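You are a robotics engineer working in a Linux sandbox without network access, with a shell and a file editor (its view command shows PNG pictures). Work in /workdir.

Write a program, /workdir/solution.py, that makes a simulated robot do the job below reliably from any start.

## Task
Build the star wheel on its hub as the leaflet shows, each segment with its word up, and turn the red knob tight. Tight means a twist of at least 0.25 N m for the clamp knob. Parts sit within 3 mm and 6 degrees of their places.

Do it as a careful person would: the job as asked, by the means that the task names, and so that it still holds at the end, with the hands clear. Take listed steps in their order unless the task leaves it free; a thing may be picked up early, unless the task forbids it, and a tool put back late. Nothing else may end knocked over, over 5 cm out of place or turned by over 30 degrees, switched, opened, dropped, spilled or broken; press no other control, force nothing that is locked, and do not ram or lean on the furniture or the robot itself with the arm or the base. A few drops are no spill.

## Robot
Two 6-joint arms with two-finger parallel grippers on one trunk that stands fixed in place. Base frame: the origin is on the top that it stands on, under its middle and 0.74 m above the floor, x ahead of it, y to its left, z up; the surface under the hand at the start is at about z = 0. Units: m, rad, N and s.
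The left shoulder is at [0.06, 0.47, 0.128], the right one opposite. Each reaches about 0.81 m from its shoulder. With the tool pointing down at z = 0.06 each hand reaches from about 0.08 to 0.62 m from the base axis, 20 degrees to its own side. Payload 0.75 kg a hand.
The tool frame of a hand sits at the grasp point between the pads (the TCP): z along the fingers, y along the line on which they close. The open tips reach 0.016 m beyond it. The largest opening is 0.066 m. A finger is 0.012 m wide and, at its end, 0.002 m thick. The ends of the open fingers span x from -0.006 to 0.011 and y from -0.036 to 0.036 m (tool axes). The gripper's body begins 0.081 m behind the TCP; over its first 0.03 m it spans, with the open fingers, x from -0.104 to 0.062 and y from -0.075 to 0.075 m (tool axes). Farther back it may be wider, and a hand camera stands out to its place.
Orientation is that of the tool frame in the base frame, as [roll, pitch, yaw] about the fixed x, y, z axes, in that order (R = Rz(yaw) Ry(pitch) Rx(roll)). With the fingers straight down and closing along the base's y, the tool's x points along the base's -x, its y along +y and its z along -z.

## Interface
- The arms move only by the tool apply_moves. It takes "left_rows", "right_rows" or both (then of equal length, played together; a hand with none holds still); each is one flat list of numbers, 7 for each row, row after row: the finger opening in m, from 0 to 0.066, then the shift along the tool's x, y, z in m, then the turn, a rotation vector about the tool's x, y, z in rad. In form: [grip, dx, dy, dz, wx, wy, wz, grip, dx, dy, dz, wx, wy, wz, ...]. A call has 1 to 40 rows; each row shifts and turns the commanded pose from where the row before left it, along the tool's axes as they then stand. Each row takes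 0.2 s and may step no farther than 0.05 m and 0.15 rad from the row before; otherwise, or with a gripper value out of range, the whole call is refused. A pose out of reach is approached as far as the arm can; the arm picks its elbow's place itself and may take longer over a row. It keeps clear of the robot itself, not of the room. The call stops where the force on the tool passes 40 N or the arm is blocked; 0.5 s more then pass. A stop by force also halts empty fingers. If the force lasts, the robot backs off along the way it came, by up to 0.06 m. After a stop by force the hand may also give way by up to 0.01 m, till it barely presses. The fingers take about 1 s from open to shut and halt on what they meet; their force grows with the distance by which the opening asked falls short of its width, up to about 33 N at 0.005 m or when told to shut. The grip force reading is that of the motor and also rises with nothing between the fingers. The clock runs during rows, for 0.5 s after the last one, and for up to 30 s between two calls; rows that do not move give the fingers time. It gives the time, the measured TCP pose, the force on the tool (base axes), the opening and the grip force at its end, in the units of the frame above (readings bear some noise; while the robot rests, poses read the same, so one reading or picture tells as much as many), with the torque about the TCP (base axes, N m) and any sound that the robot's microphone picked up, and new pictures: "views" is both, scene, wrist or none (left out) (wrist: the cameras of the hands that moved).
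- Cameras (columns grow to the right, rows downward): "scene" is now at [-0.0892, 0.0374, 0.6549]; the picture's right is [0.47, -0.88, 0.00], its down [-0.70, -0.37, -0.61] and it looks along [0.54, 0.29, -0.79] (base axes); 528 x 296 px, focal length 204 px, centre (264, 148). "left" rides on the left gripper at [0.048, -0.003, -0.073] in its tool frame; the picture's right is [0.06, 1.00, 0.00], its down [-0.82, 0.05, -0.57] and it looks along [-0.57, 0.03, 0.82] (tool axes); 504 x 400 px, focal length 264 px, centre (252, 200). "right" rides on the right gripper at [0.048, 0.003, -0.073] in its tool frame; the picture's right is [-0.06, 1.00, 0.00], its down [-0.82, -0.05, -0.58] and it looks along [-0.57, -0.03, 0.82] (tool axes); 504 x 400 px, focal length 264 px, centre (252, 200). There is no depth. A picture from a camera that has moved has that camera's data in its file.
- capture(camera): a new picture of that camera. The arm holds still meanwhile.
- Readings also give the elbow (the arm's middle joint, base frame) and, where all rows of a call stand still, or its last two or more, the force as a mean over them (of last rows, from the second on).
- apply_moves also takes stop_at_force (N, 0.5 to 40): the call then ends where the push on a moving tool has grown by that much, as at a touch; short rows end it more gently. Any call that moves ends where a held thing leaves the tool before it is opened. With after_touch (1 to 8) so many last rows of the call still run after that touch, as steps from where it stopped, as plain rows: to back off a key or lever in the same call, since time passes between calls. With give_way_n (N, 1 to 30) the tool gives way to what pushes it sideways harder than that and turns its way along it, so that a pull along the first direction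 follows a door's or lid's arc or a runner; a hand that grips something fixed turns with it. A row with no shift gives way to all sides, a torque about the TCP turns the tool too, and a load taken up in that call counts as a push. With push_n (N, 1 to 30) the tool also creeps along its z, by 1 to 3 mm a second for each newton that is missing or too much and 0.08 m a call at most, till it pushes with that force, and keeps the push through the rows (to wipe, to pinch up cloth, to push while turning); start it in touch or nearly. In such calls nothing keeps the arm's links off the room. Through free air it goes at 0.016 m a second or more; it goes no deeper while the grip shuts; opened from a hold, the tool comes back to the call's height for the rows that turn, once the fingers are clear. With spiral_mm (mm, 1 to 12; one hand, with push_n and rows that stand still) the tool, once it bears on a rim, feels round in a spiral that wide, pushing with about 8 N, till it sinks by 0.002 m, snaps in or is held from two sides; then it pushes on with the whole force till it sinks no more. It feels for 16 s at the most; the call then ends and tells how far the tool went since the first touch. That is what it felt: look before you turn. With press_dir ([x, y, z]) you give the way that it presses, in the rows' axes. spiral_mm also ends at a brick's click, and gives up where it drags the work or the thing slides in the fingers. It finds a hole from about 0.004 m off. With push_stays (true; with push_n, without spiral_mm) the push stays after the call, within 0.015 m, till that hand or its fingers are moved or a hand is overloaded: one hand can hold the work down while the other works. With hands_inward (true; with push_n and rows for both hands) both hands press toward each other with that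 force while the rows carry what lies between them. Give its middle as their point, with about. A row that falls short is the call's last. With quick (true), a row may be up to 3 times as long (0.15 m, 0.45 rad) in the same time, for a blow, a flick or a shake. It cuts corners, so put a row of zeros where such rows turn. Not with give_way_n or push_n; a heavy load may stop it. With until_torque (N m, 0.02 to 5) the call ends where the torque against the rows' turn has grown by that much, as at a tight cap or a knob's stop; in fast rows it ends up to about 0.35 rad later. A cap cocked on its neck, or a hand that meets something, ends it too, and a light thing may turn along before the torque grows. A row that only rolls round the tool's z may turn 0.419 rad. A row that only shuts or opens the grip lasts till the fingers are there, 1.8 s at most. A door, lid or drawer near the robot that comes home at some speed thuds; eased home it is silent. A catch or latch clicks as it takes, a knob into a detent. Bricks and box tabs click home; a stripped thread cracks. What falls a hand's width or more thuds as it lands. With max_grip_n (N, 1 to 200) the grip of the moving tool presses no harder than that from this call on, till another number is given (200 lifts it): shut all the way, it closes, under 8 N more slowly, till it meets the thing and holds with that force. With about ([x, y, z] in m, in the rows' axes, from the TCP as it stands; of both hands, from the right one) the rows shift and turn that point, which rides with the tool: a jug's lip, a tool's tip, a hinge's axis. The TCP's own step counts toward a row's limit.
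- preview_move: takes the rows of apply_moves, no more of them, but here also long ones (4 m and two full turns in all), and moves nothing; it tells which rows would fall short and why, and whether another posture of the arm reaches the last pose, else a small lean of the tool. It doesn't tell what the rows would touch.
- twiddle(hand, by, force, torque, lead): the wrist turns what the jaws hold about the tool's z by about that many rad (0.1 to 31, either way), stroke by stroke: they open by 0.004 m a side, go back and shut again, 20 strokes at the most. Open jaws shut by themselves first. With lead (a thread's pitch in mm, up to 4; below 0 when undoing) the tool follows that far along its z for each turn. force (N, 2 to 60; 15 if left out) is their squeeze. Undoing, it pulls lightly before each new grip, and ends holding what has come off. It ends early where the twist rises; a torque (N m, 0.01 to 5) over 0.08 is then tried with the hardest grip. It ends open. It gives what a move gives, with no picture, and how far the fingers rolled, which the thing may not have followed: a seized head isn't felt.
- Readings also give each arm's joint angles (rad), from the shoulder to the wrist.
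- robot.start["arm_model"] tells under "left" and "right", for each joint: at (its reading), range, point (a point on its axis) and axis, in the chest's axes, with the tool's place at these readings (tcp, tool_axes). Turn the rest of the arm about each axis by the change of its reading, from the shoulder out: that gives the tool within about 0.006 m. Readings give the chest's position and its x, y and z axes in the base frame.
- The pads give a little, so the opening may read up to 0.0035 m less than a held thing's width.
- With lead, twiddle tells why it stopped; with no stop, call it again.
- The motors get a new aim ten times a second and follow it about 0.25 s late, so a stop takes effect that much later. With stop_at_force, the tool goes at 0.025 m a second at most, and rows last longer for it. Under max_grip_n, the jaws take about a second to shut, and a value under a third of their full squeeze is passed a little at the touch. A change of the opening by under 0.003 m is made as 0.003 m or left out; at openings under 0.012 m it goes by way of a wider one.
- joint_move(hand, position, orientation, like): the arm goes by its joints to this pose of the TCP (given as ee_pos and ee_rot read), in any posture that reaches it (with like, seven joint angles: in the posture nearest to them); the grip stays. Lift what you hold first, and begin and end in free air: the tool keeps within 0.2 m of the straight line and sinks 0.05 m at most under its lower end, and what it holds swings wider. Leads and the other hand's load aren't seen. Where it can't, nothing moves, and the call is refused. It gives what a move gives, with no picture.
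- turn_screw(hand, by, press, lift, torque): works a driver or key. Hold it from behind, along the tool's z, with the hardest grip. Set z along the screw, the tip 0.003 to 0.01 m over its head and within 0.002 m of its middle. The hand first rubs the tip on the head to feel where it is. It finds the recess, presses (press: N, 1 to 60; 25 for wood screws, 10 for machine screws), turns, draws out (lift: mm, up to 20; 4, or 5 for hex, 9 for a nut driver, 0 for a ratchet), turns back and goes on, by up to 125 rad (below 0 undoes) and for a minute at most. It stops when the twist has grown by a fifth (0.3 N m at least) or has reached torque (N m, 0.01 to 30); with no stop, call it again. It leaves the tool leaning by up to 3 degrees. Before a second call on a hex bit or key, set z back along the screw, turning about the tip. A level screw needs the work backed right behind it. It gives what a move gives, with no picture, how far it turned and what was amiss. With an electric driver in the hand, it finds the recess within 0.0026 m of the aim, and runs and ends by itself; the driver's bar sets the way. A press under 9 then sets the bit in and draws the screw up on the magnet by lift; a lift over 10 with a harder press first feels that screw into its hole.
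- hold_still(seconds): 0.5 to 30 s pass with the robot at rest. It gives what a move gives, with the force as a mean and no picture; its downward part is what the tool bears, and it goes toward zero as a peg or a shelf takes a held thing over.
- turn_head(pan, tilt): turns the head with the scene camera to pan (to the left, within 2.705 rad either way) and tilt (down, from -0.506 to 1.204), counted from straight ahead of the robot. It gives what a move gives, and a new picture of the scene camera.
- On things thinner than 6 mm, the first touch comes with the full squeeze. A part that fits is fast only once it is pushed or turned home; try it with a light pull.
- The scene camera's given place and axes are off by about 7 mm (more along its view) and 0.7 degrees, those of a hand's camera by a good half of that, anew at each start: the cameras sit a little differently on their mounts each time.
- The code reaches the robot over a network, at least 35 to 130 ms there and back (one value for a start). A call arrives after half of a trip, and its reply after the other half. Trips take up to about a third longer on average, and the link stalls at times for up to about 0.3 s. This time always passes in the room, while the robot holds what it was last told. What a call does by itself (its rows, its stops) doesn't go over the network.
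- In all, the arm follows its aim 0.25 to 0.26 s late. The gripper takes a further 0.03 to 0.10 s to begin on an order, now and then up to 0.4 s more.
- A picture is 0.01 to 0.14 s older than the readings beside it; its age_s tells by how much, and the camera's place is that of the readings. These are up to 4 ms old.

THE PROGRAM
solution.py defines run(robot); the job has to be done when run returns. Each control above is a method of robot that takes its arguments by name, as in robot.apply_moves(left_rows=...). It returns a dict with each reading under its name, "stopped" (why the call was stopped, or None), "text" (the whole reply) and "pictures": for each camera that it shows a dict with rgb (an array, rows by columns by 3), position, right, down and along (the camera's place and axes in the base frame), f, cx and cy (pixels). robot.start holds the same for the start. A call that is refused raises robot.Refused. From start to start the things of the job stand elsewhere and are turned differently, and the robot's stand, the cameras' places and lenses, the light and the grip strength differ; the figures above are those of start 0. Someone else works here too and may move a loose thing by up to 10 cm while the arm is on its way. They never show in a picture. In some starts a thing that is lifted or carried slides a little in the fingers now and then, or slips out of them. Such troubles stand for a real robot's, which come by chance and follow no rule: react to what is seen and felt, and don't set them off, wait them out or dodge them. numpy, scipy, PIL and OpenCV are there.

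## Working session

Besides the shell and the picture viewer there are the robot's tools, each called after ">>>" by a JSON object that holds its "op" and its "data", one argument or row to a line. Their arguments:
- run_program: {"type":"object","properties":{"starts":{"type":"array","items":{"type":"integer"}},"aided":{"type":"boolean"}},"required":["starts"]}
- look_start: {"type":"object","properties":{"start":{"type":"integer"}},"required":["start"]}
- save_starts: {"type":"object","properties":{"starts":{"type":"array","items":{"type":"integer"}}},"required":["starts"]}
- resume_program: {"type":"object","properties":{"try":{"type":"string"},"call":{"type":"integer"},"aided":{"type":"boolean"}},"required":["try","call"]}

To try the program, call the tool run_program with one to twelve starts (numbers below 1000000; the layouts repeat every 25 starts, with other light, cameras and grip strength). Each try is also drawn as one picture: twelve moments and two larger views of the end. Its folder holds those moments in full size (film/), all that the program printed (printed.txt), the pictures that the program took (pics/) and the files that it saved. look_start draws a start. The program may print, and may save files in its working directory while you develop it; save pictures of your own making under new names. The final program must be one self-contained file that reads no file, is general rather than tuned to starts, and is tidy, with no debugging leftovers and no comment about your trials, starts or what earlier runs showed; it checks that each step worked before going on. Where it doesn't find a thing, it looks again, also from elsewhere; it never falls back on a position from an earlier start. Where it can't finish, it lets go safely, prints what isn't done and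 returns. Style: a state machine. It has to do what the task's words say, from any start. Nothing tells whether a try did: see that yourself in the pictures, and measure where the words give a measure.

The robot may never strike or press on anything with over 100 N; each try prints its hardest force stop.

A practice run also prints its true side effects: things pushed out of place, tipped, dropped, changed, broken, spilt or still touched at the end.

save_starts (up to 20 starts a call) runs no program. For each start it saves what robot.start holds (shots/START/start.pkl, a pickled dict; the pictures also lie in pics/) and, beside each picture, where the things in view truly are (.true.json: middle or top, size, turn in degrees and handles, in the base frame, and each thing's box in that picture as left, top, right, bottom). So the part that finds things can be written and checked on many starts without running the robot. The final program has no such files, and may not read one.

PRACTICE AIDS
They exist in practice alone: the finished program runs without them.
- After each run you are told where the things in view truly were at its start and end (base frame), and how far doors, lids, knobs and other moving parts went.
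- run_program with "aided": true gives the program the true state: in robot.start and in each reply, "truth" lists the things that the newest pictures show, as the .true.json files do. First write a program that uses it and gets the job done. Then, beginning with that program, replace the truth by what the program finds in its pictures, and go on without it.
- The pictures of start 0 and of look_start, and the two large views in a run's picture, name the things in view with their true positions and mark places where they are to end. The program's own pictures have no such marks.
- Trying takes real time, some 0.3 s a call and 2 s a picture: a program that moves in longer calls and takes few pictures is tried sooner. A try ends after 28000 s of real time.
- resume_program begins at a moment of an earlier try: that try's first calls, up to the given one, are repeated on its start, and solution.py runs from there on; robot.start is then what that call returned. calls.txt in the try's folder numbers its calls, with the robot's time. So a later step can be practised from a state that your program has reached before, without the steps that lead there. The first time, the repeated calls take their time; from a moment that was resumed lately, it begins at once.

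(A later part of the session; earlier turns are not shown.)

```bash
cd /workdir; cat src/10_math.py src/20_shapes.py src/30_vision.py
```

```text
"""Builds the star wheel on its hub with the left arm and turns the clamp knob tight.

The scene camera finds the things roughly.  The hand camera measures them by their edges, and the same
measurements calibrate the arm.  Job, at the end of the file, is the state machine.
"""
import collections
import enum
import functools
import itertools

import cv2
import numpy as np
from scipy.spatial.transform import Rotation

PI = np.pi
UP = np.array([0.0, 0.0, 1.0])
DOWN = np.diag([-1.0, 1.0, -1.0])
IDENTITY = np.eye(4)


# ---------------------------------------------------------------- poses

def rot_x(a):
    c, s = np.cos(a), np.sin(a)
    return np.array([[1.0, 0, 0], [0, c, -s], [0, s, c]])


def rot_y(a):
    c, s = np.cos(a), np.sin(a)
    return np.array([[c, 0, s], [0, 1.0, 0], [-s, 0, c]])


def rot_z(a):
    c, s = np.cos(a), np.sin(a)
    return np.array([[c, -s, 0], [s, c, 0], [0, 0, 1.0]])


def rot_matrix(vector):
    return cv2.Rodrigues(np.array(vector, float))[0]


def rot_vector(R):
    return Rotation.from_matrix(R).as_rotvec()


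def pose(R=np.eye(3), p=(0, 0, 0)):
    T = np.eye(4)
    T[:3, :3], T[:3, 3] = R, p
    return T


def flat(x, y, yaw, z=0.0):
    return pose(rot_z(yaw), (x, y, z))


def inverse(T):
    return pose(T[:3, :3].T, -T[:3, :3].T @ T[:3, 3])


def moved(T, dx=0.0, dy=0.0, dz=0.0):
    return pose(T[:3, :3], T[:3, 3] + (dx, dy, dz))


def apply(T, points):
    return points @ T[:3, :3].T + T[:3, 3]


def from_step(step):
    return pose(rot_matrix(step[3:]), step[:3])


def to_step(T):
    return np.r_[T[:3, 3], rot_vector(T[:3, :3])]


def adjoint(T):
    """Carries a small step (shift, turn) from the frame T into the frame that T is given in."""
    x, y, z = T[:3, 3]
    A = np.zeros((6, 6))
    A[:3, :3] = A[3:, 3:] = T[:3, :3]
    A[:3, 3:] = np.array([[0, -z, y], [z, 0, -x], [-y, x, 0]]) @ T[:3, :3]
    return A


def spread(shift, turn):
    """The covariance of a small step."""
    return np.diag(np.square(np.r_[np.broadcast_to(shift, 3), np.broadcast_to(turn, 3)]))


def heading(v):
    return np.arctan2(v[1], v[0])


def polar(r, a):
    return np.stack([r * np.cos(a), r * np.sin(a)], -1)


def length(v):
    return np.sqrt(np.sum(np.square(v), -1))


def at_height(xy, z):
    return np.column_stack([xy, np.broadcast_to(z, len(xy))])


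# ---------------------------------------------------------------- the left arm's kinematics

SHOULDER = np.array([0.06, 0.47, 0.128])
UPPER_ARM = np.array([0.05955, 0.0, 0.3])
FOREARM, HAND = 0.3, 0.2
JOINT_LOW = np.array([-2.9, -1.72, 0.33, -2.9, 0.15, -2.9])
JOINT_HIGH = np.array([2.9, 1.13, 3.0, 2.9, 2.11, 2.9])


def chain(q):
    """The tool's pose, and each joint's place and axis."""
    waist = rot_z(-q[0])
    fore = waist @ rot_y(q[1] + q[2])
    rolled = fore @ rot_z(-q[3])
    R = rolled @ rot_y(q[4]) @ rot_z(-q[5])
    elbow = SHOULDER + waist @ rot_y(q[1]) @ UPPER_ARM
    wrist = elbow + FOREARM * fore[:, 2]
    places = np.array([SHOULDER, SHOULDER, elbow, wrist, wrist, wrist])
    axes = np.array([-UP, waist[:, 1], waist[:, 1], -fore[:, 2], rolled[:, 1], -R[:, 2]])
    return pose(R, wrist + HAND * R[:, 2]), places, axes


def forward(q):
    return chain(q)[0]


def arm_corner(q):
    """The bend of the upper arm."""
    return SHOULDER + rot_z(-q[0]) @ rot_y(q[1]) @ (UPPER_ARM * UP)


def solve_joints(T):
    """Joint angles for a tool pose, elbow up; None if it is too far away."""
    w = T[:3, 3] - HAND * T[:3, 2] - SHOULDER
    upper, crank = length(UPPER_ARM), np.arctan2(UPPER_ARM[0], UPPER_ARM[2])
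    c = (w @ w - upper ** 2 - FOREARM ** 2) / (2 * upper * FOREARM)
    if abs(c) > 1:
        return None
    bend = np.arccos(c)
    lean = np.arctan2(length(w[:2]), w[2]) - np.arctan2(FOREARM * np.sin(bend), upper + FOREARM * c)
    M = (rot_z(heading(w)) @ rot_y(lean + bend)).T @ T[:3, :3]
    return np.array([-heading(w), lean - crank, bend + crank, -np.arctan2(M[1, 2], M[0, 2]),
                     np.arccos(np.clip(M[2, 2], -1, 1)), -np.arctan2(M[2, 1], -M[2, 0])])


def jacobian(q, point):
    """How a point that rides with the tool shifts, and how the tool turns, with each joint."""
    _, places, axes = chain(q)
    return np.vstack([np.cross(axes, point - places).T, axes.T])


# ---------------------------------------------------------------- shapes of the things
# A thing's frame has z up from its underside; a wheel part has its origin on the wheel's axis, x outward.

FOCAL = 264.0
SKIN = 0.0003


def slab_span(points, rays, z0, z1):
    """The stretch (0 to 1) of each ray that runs between two heights."""
    rise = np.where(np.abs(rays[:, 2]) < 1e-9, 1e-9, rays[:, 2])
    a, b = (z0 + SKIN - points[:, 2]) / rise, (z1 - SKIN - points[:, 2]) / rise
    return np.clip(np.minimum(a, b), 0, 1), np.clip(np.maximum(a, b), 0, 1)


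def rim_edges(xy, normal, z0, z1, eye, both=True, sharp=True):
    """Points and directions on the two rims of an upright wall, where they show as separate edges."""
    near, far = (z1, z0) if eye[2] > (z0 + z1) / 2 else (z0, z1)
    tangent = at_height(normal[:, ::-1] * (-1, 1), 0.0)
    wall = np.sum((eye[:2] - xy) * normal, 1) * (z1 - z0) * FOCAL / length(eye - at_height(xy, near)) ** 2
    first, second = (wall < 0.3) | (wall > 2.7) & sharp, (wall > 2.7) & both
    return [(at_height(xy[first], near), tangent[first]), (at_height(xy[second], far), tangent[second])]


def slab_distance(sideways, z, z0, z1):
    upward = np.maximum(z0 - z, z - z1)
    return np.hypot(np.maximum(sideways, 0), np.maximum(upward, 0)) + np.minimum(np.maximum(sideways, upward), 0)


class Prism:
    """An outline (anticlockwise) drawn up from z0 to z1, with round holes."""
    CELL, HALF = 0.0004, 320

    def __init__(self, outline, z0, z1, holes=(), sharp=True):
        self.outline, self.z0, self.z1, self.sharp = outline, z0, z1, sharp
        side = np.roll(outline, -1, 0) - outline
        self.middles, self.normals = outline + side / 2, side[:, ::-1] * (1, -1) / length(side)[:, None]
        ring = polar(1.0, np.arange(10) * PI / 5)
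        self.hole_rims = np.reshape([np.array(hole) + HOLE_RADIUS * ring for hole in holes], (-1, 2))
        self.hole_ways = at_height(np.tile(ring[:, ::-1] * (1, -1), (len(holes), 1)), 0.0)
        mask = np.zeros((2 * self.HALF, 2 * self.HALF), np.uint8)
        cv2.fillPoly(mask, [np.round((outline / self.CELL + self.HALF) * 16).astype(np.int32)], 1, shift=4)
        outside, inside = (cv2.distanceTransform(m, cv2.DIST_L2, 5) for m in (1 - mask, mask))
        self.field = (outside - inside) * self.CELL

    def sideways(self, xy):
        cell = np.clip(np.round(xy / self.CELL) + self.HALF, 0, 2 * self.HALF - 1).astype(int)
        return self.field[cell[..., 1], cell[..., 0]]

    def distance(self, points):
        return slab_distance(self.sideways(points[..., :2]), points[..., 2], self.z0, self.z1)

    def edges(self, eye):
        facing = np.sum((eye[:2] - self.middles) * self.normals, 1) > 0
        corners = self.outline[facing != np.roll(facing, 1)]
        heights = np.linspace(self.z0, self.z1, 3 + int((self.z1 - self.z0) / 0.005))[1:-1]
        found = rim_edges(self.middles, self.normals, self.z0, self.z1, eye, sharp=self.sharp)
        found += [(at_height(corners, z), np.tile(UP, (len(corners), 1))) for z in heights]
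        if not self.z0 < eye[2] < self.z1:
            found.append((at_height(self.hole_rims, self.z1 if eye[2] > self.z0 else self.z0), self.hole_ways))
        return found

    def hides(self, points, eye):
        rays = eye - points
        t0, t1 = slab_span(points, rays, self.z0, self.z1)
        t = t0[:, None] + (t1 - t0)[:, None] * np.linspace(0, 1, 12)
        return (t1 > t0) & (self.sideways(points[:, None, :2] + t[..., None] * rays[:, None, :2]).min(1) < -0.0007)


class Rods:
    """Equal upright cylinders, with so many edge points on each flank and on each rim."""

    def __init__(self, radius, z0, z1, flank, rim, centres=((0.0, 0.0),), both_rims=True):
        self.radius, self.z0, self.z1, self.centres = radius, z0, z1, np.array(centres)
        self.heights, self.both_rims = np.linspace(z0, z1, 2 * flank + 1)[1::2], both_rims
        self.ring = polar(1.0, np.linspace(0, 2 * PI, rim, endpoint=False))

    def distance(self, points):
        sideways = length(points[..., None, :2] - self.centres).min(-1) - self.radius
        return slab_distance(sideways, points[..., 2], self.z0, self.z1)

    def edges(self, eye):
        normals = np.tile(self.ring, (len(self.centres), 1))
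        rims = np.repeat(self.centres, len(self.ring), 0) + self.radius * normals
        found = rim_edges(rims, normals, self.z0, self.z1, eye, self.both_rims)
        away = eye[:2] - self.centres
        seen = length(away) > max(1.2 * self.radius, 0.12 * abs(eye[2] - self.z1))
        for sign in (1, -1):
            angles = heading(away[seen].T) + sign * np.arccos(self.radius / length(away[seen]))
            xy = np.repeat(self.centres[seen] + polar(self.radius, angles), len(self.heights), 0)
            found.append((at_height(xy, np.tile(self.heights, seen.sum())), np.tile(UP, (len(xy), 1))))
        return found

    def hides(self, points, eye):
        rays = eye - points
        t0, t1 = slab_span(points, rays, self.z0, self.z1)
        start, run = points[None, :, :2] - self.centres[:, None], rays[:, :2]
        t = np.clip(-np.sum(start * run, -1) / (np.sum(run * run, 1) + 1e-12), t0, t1)
        return (t1 > t0) & (length(start + t[..., None] * run).min(0) < self.radius - SKIN)


def line(a, b, n):
    return np.linspace(a, b, n, endpoint=False)


def arc(radius, a0, a1, n, centre=(0.0, 0.0)):
    return polar(radius, line(a0, a1, n)) + centre


def sector(rim, tip, n, corner, notch):
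    """Closes half of a rim by its radial side and the notch round the post, and mirrors it."""
    half = np.vstack([rim, line(tip, corner, n), line(corner, notch, 3), line(notch, (notch[0], 0), 2)])
    return np.vstack([half, [(notch[0], 0)], (half * (1, -1))[:0:-1]])


def segment_outline(pocket_radius):
    pocket, span = polar(POCKET_CIRCLE, PI / 6), 1.0355
    mouth = np.arccos((WHEEL_RADIUS ** 2 + POCKET_CIRCLE ** 2 - pocket_radius ** 2) / (2 * WHEEL_RADIUS * POCKET_CIRCLE))
    first, last = (heading(polar(WHEEL_RADIUS, PI / 6 + a) - pocket) for a in (-mouth, mouth))
    rim = np.vstack([arc(WHEEL_RADIUS, 0, PI / 6 - mouth, 9), arc(pocket_radius, first, last - 2 * PI, 16, pocket),
                     arc(WHEEL_RADIUS, PI / 6 + mouth, span, 8)])
    return sector(rim, polar(WHEEL_RADIUS, span), 20, (0.0082, 0.0123), (0.014, 0.005))


def knob_outline():
    a = np.arange(48) * PI / 24
    return polar(0.0197 - 0.00144 * np.cos(6 * a), a)


SEGMENTS = ("green", "white")
WHEEL_RADIUS, POCKET_CIRCLE, WORD_RADIUS, HOLE_RADIUS = 0.0741, 0.0702, 0.062, 0.00325
HOLES = ((0.032, 0.01425), (0.032, -0.01425))
PINS = [(rot_z(k * 2 * PI / 3) @ (*hole, 0))[:2] for k in range(3) for hole in HOLES]
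PIN_TOP, THREAD_TOP, KNOB_START = 0.0815, 0.092, 0.0855
SEAT = {"green": 0.022, "spacer": 0.036, "white": 0.064, "knob": 0.076}
ENTRY = {"green": PIN_TOP, "spacer": PIN_TOP, "white": PIN_TOP, "knob": THREAD_TOP}
SOLIDS = {
    "green": [Prism(segment_outline(0.01915), 0, 0.014, HOLES)],
    "white": [Prism(segment_outline(0.0115), 0, 0.012, HOLES)],
    "spacer": [Prism(sector(arc(0.0458, 0, 0.727, 14), polar(0.0458, 0.727), 11, (0.0152, 0.0134), (0.0196, 0.0047)),
                     0, 0.028, HOLES)],
    "hub": [Rods(0.0488, 0, 0.022, 0, 72, both_rims=False), Rods(0.008, 0.022, 0.0725, 10, 12),
            Rods(0.0049, 0.0725, 0.0915, 5, 12), Rods(0.0029, 0.022, 0.078, 10, 0, PINS),
            Rods(0.0017, 0.078, PIN_TOP, 0, 6, PINS, both_rims=False)],
    "knob": [Rods(0.0289, 0, 0.0048, 0, 48), Rods(0.0095, 0.0048, 0.022, 3, 0),
             Prism(knob_outline(), 0.022, 0.035, sharp=False)],
}
MIDDLE = {"green": (0.041, 0, 0.007), "white": (0.041, 0, 0.006), "spacer": (0.031, 0, 0.014),
          "hub": (0, 0, 0.03), "knob": (0, 0, 0.017)}
EXTENT = {"green": 0.072, "white": 0.072, "spacer": 0.037, "hub": 0.065, "knob": 0.034}
PERIOD = {"green": 2 * PI, "white": 2 * PI, "spacer": 2 * PI, "hub": 2 * PI / 3, "knob": PI / 3}


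def middle(kind, T):
    return apply(T, np.array(MIDDLE[kind]))


def flipped(kind, T):
    """The other pose in which a segment or spacer fills the same space."""
    return T @ pose(rot_x(PI), (0, 0, SOLIDS[kind][0].z1))


def loose_spread(kind, shift, turn):
    """The covariance of a pose that may be shifted, and turned about the thing's middle."""
    about = adjoint(pose(p=MIDDLE[kind]))
    return about @ spread(shift, turn) @ about.T


LEAFLET_WIDTH, LEAFLET_HEIGHT, LEAFLET_RUN = 0.42, 0.265, 0.134

# ---------------------------------------------------------------- edges in pictures

class View:
    """One picture.  Bodies are given to it as (kind, pose in the camera's frame)."""

    def __init__(self, picture):
        self.rgb = picture["rgb"].astype(np.float32)
        self.f, self.centre = picture["f"], np.array([picture["cx"], picture["cy"]]) - 0.5
        axes = np.column_stack([picture["right"], picture["down"], picture["along"]])
        self.camera = pose(Rotation.from_matrix(axes).as_matrix(), picture["position"])
        self.free = np.zeros(self.rgb.shape[:2], np.uint8)
        self.free[3:-3, 3:-3] = 1
        self.joints = self.field = None

    def project(self, points):
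        return points[..., :2] / np.maximum(points[..., 2:], 0.01) * self.f + self.centre

    def lookup(self, image, uv):
        cell = np.clip(np.round(uv), 0, np.array(image.shape[1::-1]) - 1).astype(int)
        return image[cell[..., 1], cell[..., 0]]

    def cover(self, points, border):
        """Marks the hull of some world points, and so many pixels round it, as hidden."""
        seen = apply(inverse(self.camera), points)
        if np.any(seen[:, 2] > 0.05):
            hull = [cv2.convexHull(np.round(self.project(seen[seen[:, 2] > 0.05])).astype(np.int32))]
            cv2.fillPoly(self.free, hull, 0)
            cv2.polylines(self.free, hull, True, 0, 2 * border + 1)

    def normals(self, T, points, ways):
        """Where edge points lie in the picture, their normals there, and how long a millimetre of edge looks."""
        uv = self.project(apply(T, points))
        run = self.project(apply(T, points + 0.001 * ways)) - uv
        size = length(run) + 1e-9
        return uv, run[:, ::-1] * (1, -1) / size[:, None], size

    def visible_edges(self, members, T, others=(), framed=True):
        """Edge points and directions, in the frame T, of bodies that are fixed in that frame."""
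        points, ways = [], []
        for kind, place in members:
            eye = inverse(T @ place)[:3, 3]
            for solid in SOLIDS[kind]:
                for p, w in solid.edges(eye):
                    points.append(apply(place, p))
                    ways.append(w @ place[:3, :3].T)
        points, ways = np.vstack(points), np.vstack(ways)
        uv, _, size = self.normals(T, points, ways)
        keep = (size > 0.04 * np.median(size)) & ((self.lookup(self.free, uv) > 0) | (not framed))
        keep[keep] = self.in_sight(apply(T, points[keep]), [(kind, T @ place) for kind, place in members] + list(others))
        return points[keep], ways[keep]

    @staticmethod
    def in_sight(points, bodies):
        """Which points, in the camera's frame, none of the bodies hides."""
        shown = np.ones(len(points), bool)
        for kind, place in bodies:
            if np.any(length(np.cross(points[shown], middle(kind, place))) < EXTENT[kind] * length(points[shown])):
                local, eye = apply(inverse(place), points[shown]), inverse(place)[:3, 3]
                shown[shown] = ~np.any([solid.hides(local, eye) for solid in SOLIDS[kind]], 0)
        return shown

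    def edge_candidates(self, uv, normal, reach):
        """The offsets and strengths of the three strongest edges along each normal."""
        offsets = np.arange(-reach - 1.5, reach + 1.6, 0.5)
        profile = 0
        for k in (-1, 0, 1):
            grid = (uv + k * normal[:, ::-1] * (-1, 1))[:, None] + offsets[:, None] * normal[:, None]
            profile += cv2.remap(self.rgb, grid.astype(np.float32), None, cv2.INTER_LINEAR,
                                 borderMode=cv2.BORDER_REPLICATE) / 3
        step = length(profile[:, 4:] + profile[:, 3:-1] - profile[:, 1:-3] - profile[:, :-4]) / 2
        a, b, c = step[:, :-2], step[:, 1:-1], step[:, 2:]
        strength = np.where((b >= a) & (b > c) & (b > 10), b, 0)
        peaks = offsets[3:-3] + 0.25 * (a - c) / np.minimum(a - 2 * b + c, -1e-6)
        best = np.argsort(-strength, 1)[:, :3]
        return np.take_along_axis(peaks, best, 1), np.take_along_axis(strength, best, 1)

    def sensitivity(self, T, points, normal):
        """How far each edge moves along its normal with a small step of the frame T."""
        seen = apply(T, points)
        slope = np.column_stack([normal, -np.sum(normal * seen[:, :2], 1) / seen[:, 2]]) * self.f / seen[:, 2:]
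        slope = slope @ T[:3, :3]
        return np.hstack([slope, np.cross(points, slope)])

    def fit(self, members, guess, spread, others=(), reach=10):
        """Fits bodies to the edges, given a guess of their frame and its covariance."""
        T, prior = guess, np.linalg.inv(spread)
        for reach in [r for r in (16, 10, 7, 4, 3, 3) if r <= reach]:
            points, ways = self.visible_edges(members, T, others)
            if len(points) < 20:
                return Fit(guess, np.zeros((6, 6)), np.zeros(len(points), bool))
            uv, normal, _ = self.normals(T, points, ways)
            offsets, strengths = self.edge_candidates(uv, normal, reach)
            trust, rows = strengths / (strengths + 25), np.arange(len(points))
            for width in np.array([0.45, 0.35, 0.27]) * reach:
                misses = offsets - np.sum((self.project(apply(T, points)) - uv) * normal, 1)[:, None]
                pick = np.argmax(trust / (1 + (misses / (2 * width)) ** 2), 1)
                miss = misses[rows, pick]
                weight = trust[rows, pick] / (1 + (miss / width) ** 2) ** 2 / (0.5 + width) ** 2
                J = self.sensitivity(T, points, normal)
                information = J.T @ (J * weight[:, None])
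                pull = J.T @ (weight * miss)
                step = np.linalg.solve(information + prior, pull - prior @ to_step(inverse(guess) @ T))
                T = T @ from_step(step)
        near = np.maximum(1.0, 0.0006 * self.f / apply(T, points)[:, 2:])
        hits = np.any((np.abs(misses) < near) & (strengths > 0), 1)
        unbiased = np.linalg.solve(information + 0.01 * prior, pull) - step
        return Fit(T, information, hits, unbiased)

    def edge_field(self):
        """Each pixel's edge direction (doubled angle) and distinctness, as a complex number."""
        if self.field is None:
            smooth = cv2.GaussianBlur(self.rgb, (0, 0), 1.0)
            gradient = sum((cv2.Sobel(c, -1, 1, 0) + 1j * cv2.Sobel(c, -1, 0, 1)) ** 2 for c in cv2.split(smooth))
            gradient *= self.free / (np.abs(gradient) + 45.0 ** 2)
            self.field = cv2.GaussianBlur(gradient.real, (0, 0), 1.3) + 1j * cv2.GaussianBlur(gradient.imag, (0, 0), 1.3)
        return self.field

    def sweep(self, members, guesses, radius, step):
        """The best match among world poses, each also shifted over the table by up to radius."""
        grid = np.arange(-round(radius / step), round(radius / step) + 1) * step
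        shifts = at_height(np.array(list(itertools.product(grid, grid))), 0.0)
        shifts = shifts[length(shifts) <= radius + step / 2]
        seen_shifts, to_camera = (shifts @ self.camera[:3, :3]).astype(np.float32), inverse(self.camera)
        best = (-1.0, guesses[0])
        for guess in guesses:
            T = to_camera @ guess
            points, ways = self.visible_edges(members, T, framed=False)
            normal = self.normals(T, points, ways)[1]
            uv = self.project(apply(T, points).astype(np.float32) + seen_shifts[:, None])
            scores = (self.lookup(self.edge_field(), uv) @ (normal @ (1, -1j)) ** 2).real / max(len(points), 1)
            if scores.max() > best[0]:
                best = (scores.max(), moved(guess, *shifts[scores.argmax()]))
        return best


class Fit:
    """A fitted pose, what the picture tells about it, and how many of the edge points were met."""

    def __init__(self, T, information, met, unbiased=np.zeros(6)):
        self.T, self.information, self.measured = T, information, T @ from_step(unbiased)
        self.hits, self.count, self.share = int(met.sum()), len(met), met.sum() / max(len(met), 1)

    def verdict(self, hits, share=0.68):
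        """Whether the bodies are there; None if too few of their edges show to tell."""
        if self.share >= share:
            return self.hits >= hits or None
        return None if self.count < 25 or (self.share > 0.45 and self.count < 70) else False
```

```bash
cd /workdir; cat src/35_spots.py src/37_askew.py src/40_world.py src/45_room.py
```

```text
# ---------------------------------------------------------------- things by their colour

def colour_masks(rgb, mat_colour):
    """Where a picture has the colour of each kind of thing, judged against the mat's."""
    red, green, blue = cv2.split(np.log((rgb + 8) / (mat_colour + 8)))
    light, greenness, redness = (red + green + blue) / 3, green - (red + blue) / 2, red - green
    pale = (greenness < -0.055) & (light > -0.6) & (redness < 0.5)
    return {"mat": (np.abs(greenness) < 0.055) & (light > -0.6), "green": greenness > 0.17, "knob": redness > 0.55,
            "spacer": (light < -0.5) & (greenness < 0.1) & (redness < 0.5),
            "pale": pale, "white": pale & (light > 0.15), "hub": pale & (light < 0.1)}


class Plan:
    """A picture laid flat on the table, sorted by colour."""
    CELL = 0.003
    BLOB = {"green": (0.027, 0.075), "white": (0.028, 0.075), "spacer": (0.018, 0.045), "knob": (0.016, 0.04),
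            "hub": (0.045, 0.08)}

    def __init__(self, view, z):
        self.xy = np.stack(np.meshgrid(np.arange(-0.06, 0.8, self.CELL), np.arange(-0.25, 0.75, self.CELL),
                                       indexing="ij"), -1)
        uv = view.project(apply(inverse(view.camera), np.dstack([self.xy, np.full(self.xy.shape[:2], z)])))
        self.valid = view.lookup(view.free, uv) > 0
        rgb = cv2.remap(view.rgb, uv.astype(np.float32), None, cv2.INTER_LINEAR)
        centre = self.valid & (np.abs(self.xy - (0.3, 0.2)).max(-1) < 0.25)
        self.mat_colour = np.median(rgb[centre if centre.any() else ~self.valid], 0)
        self.masks = {name: mask & self.valid for name, mask in colour_masks(rgb, self.mat_colour).items()}
        self.mat = self.masks["mat"]

    def spots(self, kind, colours, allowed):
        """The middles of patches that have a kind's size and the colours of some kinds, with a score each."""
        mask = (np.any([self.masks[colour] for colour in colours], 0) & allowed(self.xy)).astype(np.float32)
        inner, outer = np.array(self.BLOB[kind]) / self.CELL
        r = length(np.indices((2 * int(outer) + 9,) * 2).T - int(outer) - 4)
        kernel = (r < inner) / np.sum(r < inner) - 1.5 * ((r > outer) & (r < outer + 4)) / np.sum((r > outer) & (r < outer + 4))
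        score = cv2.GaussianBlur(cv2.filter2D(mask, -1, kernel), (0, 0), inner / 4)
        found = []
        while score.max() > 0.25:
            peak = self.xy.reshape(-1, 2)[score.argmax()]
            found.append((float(score.max()), peak))
            score[length(self.xy - peak) < 2.2 * inner * self.CELL] = 0
        return found

    def wall(self):
        """The foot of the wall on the left: a frame with x along it and y into it."""
        rows = [(xy[0, 0], xy[np.flatnonzero(row)[-1], 1]) for xy, row in zip(self.xy, self.opened(self.mat, 5))
                if row.any() and 0.2 < xy[0, 0] < 0.6]
        slope, y = robust_line(np.array(rows) - (0.35, 0))
        return flat(0.35, y + self.CELL / 2, np.arctan(slope))

    def leaflet(self, wall):
        """The middle of the leaflet's foot: a frame with x away from the robot; None if it isn't seen."""
        ahead = (self.xy[..., 0] > 0.35) & (self.xy[..., 1] < wall[1, 3] - 0.02)
        paper = cv2.morphologyEx((self.masks["white"] & ahead).astype(np.uint8), cv2.MORPH_CLOSE, np.ones((3, 3)))
        count, labels, stats, _ = cv2.connectedComponentsWithStats(self.opened(paper, 5))
        if count < 2 or stats[1:, cv2.CC_STAT_AREA].max() * self.CELL ** 2 < 0.02:
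            return None
        paper = labels == 1 + stats[1:, cv2.CC_STAT_AREA].argmax()
        foot = np.array([xy[np.argmax(column)][::-1] for xy, column in zip(self.xy.swapaxes(0, 1), paper.T) if column.any()])
        slope, x = robust_line(foot)
        ends = foot[np.abs(foot[:, 1] - x - slope * foot[:, 0]) < 0.009, 0]
        y = ends.min() + LEAFLET_WIDTH / 2
        return flat(x + slope * y, y, -np.arctan(slope))

    @staticmethod
    def opened(mask, size):
        return cv2.morphologyEx(mask.astype(np.uint8), cv2.MORPH_OPEN, np.ones((size, size)))


def robust_line(points):
    """Slope and intercept of the gently sloping line that most of the points lie on."""
    best = (0, None)
    for slope in np.linspace(-0.3, 0.3, 61):
        cuts = points[:, 1] - slope * points[:, 0]
        near = np.abs(cuts[:, None] - cuts) < 0.004
        if near.sum(1).max() > best[0]:
            best = (near.sum(1).max(), near[near.sum(1).argmax()])
    return np.polyfit(*points[best[1]].T, 1)


# ---------------------------------------------------------------- parts that lie askew

INK = {"green": 0.3, "white": -0.03}


@functools.lru_cache(None)
def convex_pieces(kind):
    """The corners of convex pieces that together make up a thing."""
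    found = []
    for solid in SOLIDS[kind]:
        if isinstance(solid, Rods):
            rings = [centre + polar(solid.radius, line(0, 2 * PI, 12)) for centre in solid.centres]
        else:
            sides = (-PI / 3, 0, PI / 3) if kind in SEGMENTS else (None,)
            rings = [solid.outline if a is None else solid.outline[np.abs(heading(solid.outline.T) - a) < 0.58] for a in sides]
            rings = [cv2.approxPolyDP(cv2.convexHull(ring.astype(np.float32)), 0.0008, True)[:, 0] for ring in rings]
        found += [np.vstack([at_height(ring, solid.z0), at_height(ring, solid.z1)]) for ring in rings]
    return found


def shows_word(view, kind, T, others):
    """Whether the face of a segment that is turned to the camera bears the word; None if it can't be seen well.
    The poses are in the camera's frame."""
    eye = inverse(T)[:3, 3] - (WORD_RADIUS, 0, 0.007)
    rows = WORD_RADIUS + np.array([-0.008, -0.007, -0.0015, 0, 0.0015, 0.007, 0.008])
    points = apply(T, np.array([[(x, y, SOLIDS[kind][0].z1 * (eye[2] > 0)) for y in np.linspace(-0.009, 0.009, 25)] for x in rows]))
    uv = view.project(points)
    if abs(eye[2]) < 0.5 * length(eye) or not view.lookup(view.free, uv).all() or not view.in_sight(points.reshape(-1, 3), others).all():
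        return None
    red = np.log(cv2.remap(view.rgb[..., 0], uv.astype(np.float32), None, cv2.INTER_LINEAR) + 8).mean(1)
    ink = (red[2:5].mean() - np.array([red[:2].mean(), red[5:].mean()])) / INK[kind]
    print("    word", kind, round(length(eye), 2), ink)
    return True if ink.min() > 1 else False if abs(ink.mean()) < 0.55 and length(eye) < 0.19 else None


class Finder:
    """Finds a part in any pose, in pictures from several sides: by the silhouettes that take in most of its
    colour, and then by the edges."""
    SHRINK, REACH = 3, 0.09

    def __init__(self, kind, views, bodies):
        self.kind, self.views, self.bodies = kind, views, bodies
        self.pieces = [piece - MIDDLE[kind] for piece in convex_pieces(kind)]
        self.weights = [self.weigh(view) for view in views]
        self.random = np.random.default_rng(0)

    def silhouette(self, pieces, shape):
        mask = np.zeros(shape, np.uint8)
        for corners in pieces:
            cv2.fillConvexPoly(mask, cv2.convexHull(corners), 1, shift=3)
        return mask

    def cells(self, view, points):
        """Where world points lie in a shrunk picture, in eighths of a pixel."""
        return np.round(((view.project(apply(inverse(view.camera), points)) + 0.5) / self.SHRINK - 0.5) * 8).astype(np.int32)

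    def weigh(self, view):
        """How much each pixel speaks for the part being there."""
        shape = np.array(view.free.shape) // self.SHRINK
        rgb, free = (cv2.resize(image[:shape[0] * self.SHRINK, :shape[1] * self.SHRINK], tuple(shape[::-1]), interpolation=cv2.INTER_AREA)
                     for image in (view.rgb, view.free.astype(np.float32)))
        masks = colour_masks(rgb, Plan(view, 0.0).mat_colour)
        bodies = [(kind, T) for kind, T in self.bodies if (inverse(view.camera) @ T)[2, 3] > 0.1]
        known, alike = (self.silhouette([self.cells(view, apply(T, piece)) for kind, T in bodies if kind in kinds
                                         for piece in convex_pieces(kind)], shape)
                        for kinds in (SOLIDS, ("white", "hub", "knob") if self.kind == "white" else (self.kind,)))
        weights = np.where(known, -0.6, -1.0)
        if self.kind == "knob":
            weights[~masks["mat"] & (known == 0)] = 0.3
        colour = masks["pale" if self.kind in ("white", "hub") else self.kind]
        weights[colour] = np.where(cv2.dilate(alike, np.ones((3, 3))), 0.1, 1.0)[colour]
        return (weights * (free > 0.9)).astype(np.float32)

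    def scores(self, R, p):
        total = np.zeros(len(R))
        for view, weights in zip(self.views, self.weights):
            pieces = [self.cells(view, piece @ R.transpose(0, 2, 1) + p[:, None]) for piece in self.pieces]
            total += [np.vdot(self.silhouette(corners, weights.shape), weights) for corners in zip(*pieces)]
        return total

    def centres(self, xy):
        """The points near a spot at which all pictures show most of the colour."""
        steps = np.arange(-self.REACH, self.REACH, 0.008)
        points = np.array(list(itertools.product(xy[0] + steps, xy[1] + steps, np.arange(0.008, 0.125, 0.008))))
        votes = [view.lookup(cv2.GaussianBlur(weights, (0, 0), 3), self.cells(view, points) / 8)
                 for view, weights in zip(self.views, self.weights)]
        votes = np.mean(votes, 0) + np.min(votes, 0)
        return points[np.argsort(-votes)[:60]] if votes.max() > 0 else None

    def above_table(self, R, p):
        lowest = (np.vstack(self.pieces) @ R.transpose(0, 2, 1))[..., 2].min(1) + p[:, 2]
        return p - np.minimum(lowest, 0)[:, None] * UP

    def rough_poses(self, centres):
        """Many random poses, the better ones bettered by ever smaller random steps."""
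        R = Rotation.from_quat(self.random.normal(size=(3000, 4))).as_matrix()
        p = self.above_table(R, self.random.choice(centres, len(R)))
        scores = self.scores(R, p)
        for count, size in zip(np.geomspace(100, 10, 12).astype(int), np.geomspace(0.3, 0.03, 12)):
            best = np.argsort(-scores)[:count]
            steps = self.random.normal(size=(count, 14, 6)) * size * (np.arange(14) > 0)[:, None]
            R = (Rotation.from_rotvec(steps[..., 3:].reshape(-1, 3)).as_matrix() @ np.repeat(R[best], 14, 0))
            p = self.above_table(R, (p[best, None] + 0.02 * steps[..., :3]).reshape(-1, 3))
            scores = self.scores(R, p)
            best = np.arange(count) * 14 + scores.reshape(count, 14).argmax(1)
            R, p, scores = R[best], p[best], scores[best]
        return [pose(turn, place) @ pose(p=-np.array(MIDDLE[self.kind])) for turn, place in zip(R, p)]

    def sharpen(self, T):
        """Fits a pose to the edges in each picture in turn.  Returns the share of them that is met, and the pose."""
        for shift, turn, reach in ((0.004, 0.12, 10), (0.002, 0.05, 7), (0.001, 0.02, 4)):
            doubt, fits = loose_spread(self.kind, shift, turn), []
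            for view in self.views:
                to_camera = inverse(view.camera)
                others = [(kind, to_camera @ B) for kind, B in self.bodies]
                fits.append(view.fit([(self.kind, IDENTITY)], to_camera @ T, doubt, others, reach))
                T = view.camera @ fits[-1].T
                doubt = np.linalg.inv(np.linalg.inv(doubt) + fits[-1].information) + loose_spread(self.kind, 0.0007, 0.01)
        return sum(fit.hits for fit in fits) / (sum(fit.count for fit in fits) + 10), T

    def locate(self, xy):
        centres = self.centres(xy)
        if centres is None:
            return None
        share, T = max((self.sharpen(T) for T in self.rough_poses(centres)), key=lambda found: found[0])
        print("    located", self.kind, round(share, 2), middle(self.kind, T), T[2, :3])
        return T if share > 0.62 else None

# ---------------------------------------------------------------- where things are, and how the arm errs

MOUNT = pose(rot_matrix((-0.4898, -0.4607, 1.4589)), (0.0477, -0.0028, -0.0731))
FLAT_STEPS = [0, 1, 5]
PICTURE_NOISE = np.diag(np.square([0.0003] * 3 + [0.002] * 3))


class Survey:
    """Least squares over all sightings, for the places of things on the table and for the arm's errors:
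    joint offsets (6), sag of the joints under the hand's weight (6) and the camera's seat (6)."""
    EXPECTED = np.array([0] * 6 + [0, 0.007, 0.007, 0.02, 0.035, 0] + [0] * 6)
    SPREAD = np.array([0.025] * 6 + [1e-5, 0.01, 0.01, 0.03, 0.03, 1e-5] + [0.003] * 3 + [0.007] * 3)
    PLACE_SPREAD = np.array([0.03, 0.03, 0.3])

    def __init__(self):
        self.errors, self.places, self.sightings = self.EXPECTED.copy(), [], []
        self.covariance = np.diag(self.SPREAD ** 2)

    @staticmethod
    def levers(q):
        T = forward(q)
        return -jacobian(q, T[:3, 3] - 0.1 * T[:3, 2])[2]

    def joint_errors(self, q):
        return self.errors[:6] + self.errors[6:12] * self.levers(q)

    def mount(self):
        return MOUNT @ from_step(self.errors[12:])

    def tool(self, q):
        return forward(q + self.joint_errors(q))

    def joints(self, T):
        """The readings at which the tool truly has the pose T; None if the arm can't take it."""
        q = solve_joints(T)
        if q is not None:
            q = q - self.joint_errors(q)
        return q if q is not None and np.all((q > JOINT_LOW) & (q < JOINT_HIGH)) else None

    def camera(self, q, levers):
        """The camera's pose, and its step in the base frame with each error."""
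        T, places, axes = chain(q + self.errors[:6] + self.errors[6:12] * levers)
        T = T @ self.mount()
        turns = np.vstack([np.cross(places, axes).T, axes.T])
        return T, np.hstack([turns, turns * levers, adjoint(T)])

    def add_place(self, T):
        self.places.append(T)
        self.covariance = np.pad(self.covariance, (0, 3))
        self.covariance[-3:, -3:] = np.diag(self.PLACE_SPREAD ** 2)
        return len(self.places) - 1

    def model(self, camera, index):
        """A place in the camera's frame, its derivatives, and the unknowns that these belong to."""
        T, steps = camera
        J = np.hstack([-adjoint(inverse(self.places[index])) @ steps, np.eye(6)[:, FLAT_STEPS]])
        first = len(self.errors) + 3 * index
        return inverse(T) @ self.places[index], J, np.r_[:len(self.errors), first:first + 3]

    def predict(self, q, index):
        T, J, unknowns = self.model(self.camera(q, self.levers(q)), index)
        return T, J @ self.covariance[np.ix_(unknowns, unknowns)] @ J.T + PICTURE_NOISE

    def add_sighting(self, q, index, fit):
        information = np.linalg.solve(np.eye(6) + fit.information @ PICTURE_NOISE, fit.information)
        self.sightings.append((tuple(q), self.levers(q), index, inverse(fit.measured), information))

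    def solve(self, rounds=2):
        n = len(self.errors)
        for _ in range(rounds):
            H = np.diag(np.r_[self.SPREAD, np.tile(self.PLACE_SPREAD, len(self.places))] ** -2.0)
            pull = np.zeros(len(H))
            pull[:n] = (self.EXPECTED - self.errors) / self.SPREAD ** 2
            cameras = {}
            for age, (q, levers, index, measured, information) in enumerate(reversed(self.sightings)):
                if q not in cameras:
                    cameras[q] = self.camera(np.array(q), levers)
                T, J, unknowns = self.model(cameras[q], index)
                miss = to_step(measured @ T)
                settled = age > 0 or _ > 0
                weighted = J.T @ information / (1 + settled * (miss @ information @ miss) / 20)
                H[np.ix_(unknowns, unknowns)] += weighted @ J
                pull[unknowns] -= weighted @ miss
            self.covariance = np.linalg.inv(H)
            step = self.covariance @ pull
            self.errors += step[:n]
            self.places = [T @ flat(*d) for T, d in zip(self.places, step[n:].reshape(-1, 3))]


# ---------------------------------------------------------------- keeping clear

OPEN, SAFE_HEIGHT = 0.066, 0.125
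OTHER_SIDE, OTHER_SIDE_HEIGHT = -0.08, 0.04
PINCH = np.array([0.004, 0.0, 0.016])
HAND_BALLS = np.array(
    [(x, y, -0.095, 0.014) for x in (-0.01, 0.01) for y in np.linspace(-0.061, 0.061, 7)]
    + [(x, y, z, 0.018) for x, z in ((-0.088, -0.118), (-0.066, -0.13)) for y in (-0.017, 0.017)]
    + [(0.052, 0, -0.079, 0.011), (0.03, 0, -0.09, 0.012), (-0.035, 0, -0.125, 0.02), (0, 0, -0.125, 0.032),
       (0, 0, -0.165, 0.036), (0, 0, -0.205, 0.04)])
FINGER_POINTS, FINE_FINGER_POINTS = (
    np.array([(x, y, PINCH[2] - h) for h in heights for x in (-0.0005 - 0.34 * h, 0.004, 0.0086 + 0.27 * h)
              for y in (0.09 * h, 0.002 + 0.33 * h)])
    for heights in ((0, 0.005, 0.01, 0.018, 0.028, 0.04, 0.055, 0.07), np.arange(0, 0.07, 0.0025)))
ROBOT_FEET = [Rods(0.112, 0, 0.02, 0, 0, [SHOULDER[:2]]), Rods(0.08, 0, 0.08, 0, 0, [SHOULDER[:2]]),
              Rods(0.06, 0, 0.17, 0, 0, [SHOULDER[:2]]), Rods(0.05, 0, 0.02, 0, 0), Rods(0.03, 0, 1.0, 0, 0)]

# The robot's controller keeps these points of the hand so far from the arm's own base.
GUARD_POINTS = np.array([(0, 0.03, -0.055), (0, -0.03, -0.055)])
GUARDS = [(Rods(0, 0, 0.03, 0, 0, [SHOULDER[:2]]), 0.158), (Rods(0, 0, 0.178, 0, 0, [SHOULDER[:2]]), 0.068)]


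def finger_points(opening, points=FINGER_POINTS):
    side = points + (0, opening / 2, 0)
    return np.vstack([side, side * (1, -1, 1)])


@functools.lru_cache(None)
def body_points(kind):
    """Points round the outside of a thing."""
    found = []
    for solid in SOLIDS[kind]:
        ring = solid.outline[::4] if isinstance(solid, Prism) else solid.centres[0] + polar(solid.radius, line(0, 2 * PI, 12))
        found += [at_height(ring, solid.z0), at_height(ring, solid.z1)]
    return np.vstack(found)


def heights_of(kind, T):
    return apply(T, body_points(kind))[:, 2]


class Room:
    """The wall, the leaflet, the robot's own feet and the bodies on the table."""

    def __init__(self):
        self.wall = self.leaflet = None
        self.doubt, self.guard = 0.02, 0.0

    def furniture_distance(self, points):
        distance = -apply(inverse(self.wall), points)[..., 1]
        if self.leaflet is not None:
            x, y, z = np.moveaxis(apply(inverse(self.leaflet), points), -1, 0)
            ahead = (z * LEAFLET_RUN - x * LEAFLET_HEIGHT) / np.hypot(LEAFLET_RUN, LEAFLET_HEIGHT)
            outside = np.stack([ahead, np.abs(y) - LEAFLET_WIDTH / 2, z - LEAFLET_HEIGHT], -1)
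            distance = np.minimum(distance, length(np.maximum(outside, 0)) + np.minimum(outside.max(-1), 0))
        return distance - self.doubt

    def distance(self, points, bodies=()):
        found = [self.furniture_distance(points)] + [solid.distance(points) for solid in ROBOT_FEET]
        for kind, T in bodies:
            if length(points - middle(kind, T)).min() < EXTENT[kind] + 0.07:
                local = apply(inverse(T), points)
                found += [solid.distance(local) for solid in SOLIDS[kind]]
        return np.min(found, 0)

    def clearance(self, q, opening, bodies=(), load=None, floor=True):
        """The least gap between the arm at its true joint angles q and the room.  load: points that ride along."""
        T, places, _ = chain(q)
        tips = finger_points(opening) if load is None else np.vstack([finger_points(opening), load])
        points = apply(T, np.vstack([HAND_BALLS[:, :3], tips]))
        radii = np.pad(HAND_BALLS[:, 3], (0, len(tips)))
        gaps = self.distance(points, bodies) - radii
        heights = points[:, 2] - radii
        heights[:len(HAND_BALLS)] -= OTHER_SIDE_HEIGHT * (points[:len(HAND_BALLS), 1] < OTHER_SIDE)
        heights = heights[:None if floor else len(HAND_BALLS)]
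        corner = arm_corner(q)
        links = self.furniture_distance(np.vstack([corner, line(places[2], places[3], 5)])) - 0.04
        upper_arm = length(points[:len(HAND_BALLS), None] - line(SHOULDER, corner, 8)) - HAND_BALLS[:, 3:] - 0.035
        guarded = min(foot.distance(apply(T, GUARD_POINTS)).min() - radius for foot, radius in GUARDS)
        return min(gaps.min(), heights.min(), links.min(), upper_arm.min(), guarded - self.guard)


def hand_pose(point, yaw, pitch=0.0, roll=0.0):
    """The tool's pose with its fingertips at a point: pointing down, then leant about its y and x."""
    R = rot_z(yaw) @ DOWN @ rot_y(pitch) @ rot_x(roll)
    return pose(R, np.array(point) - R @ PINCH)
```

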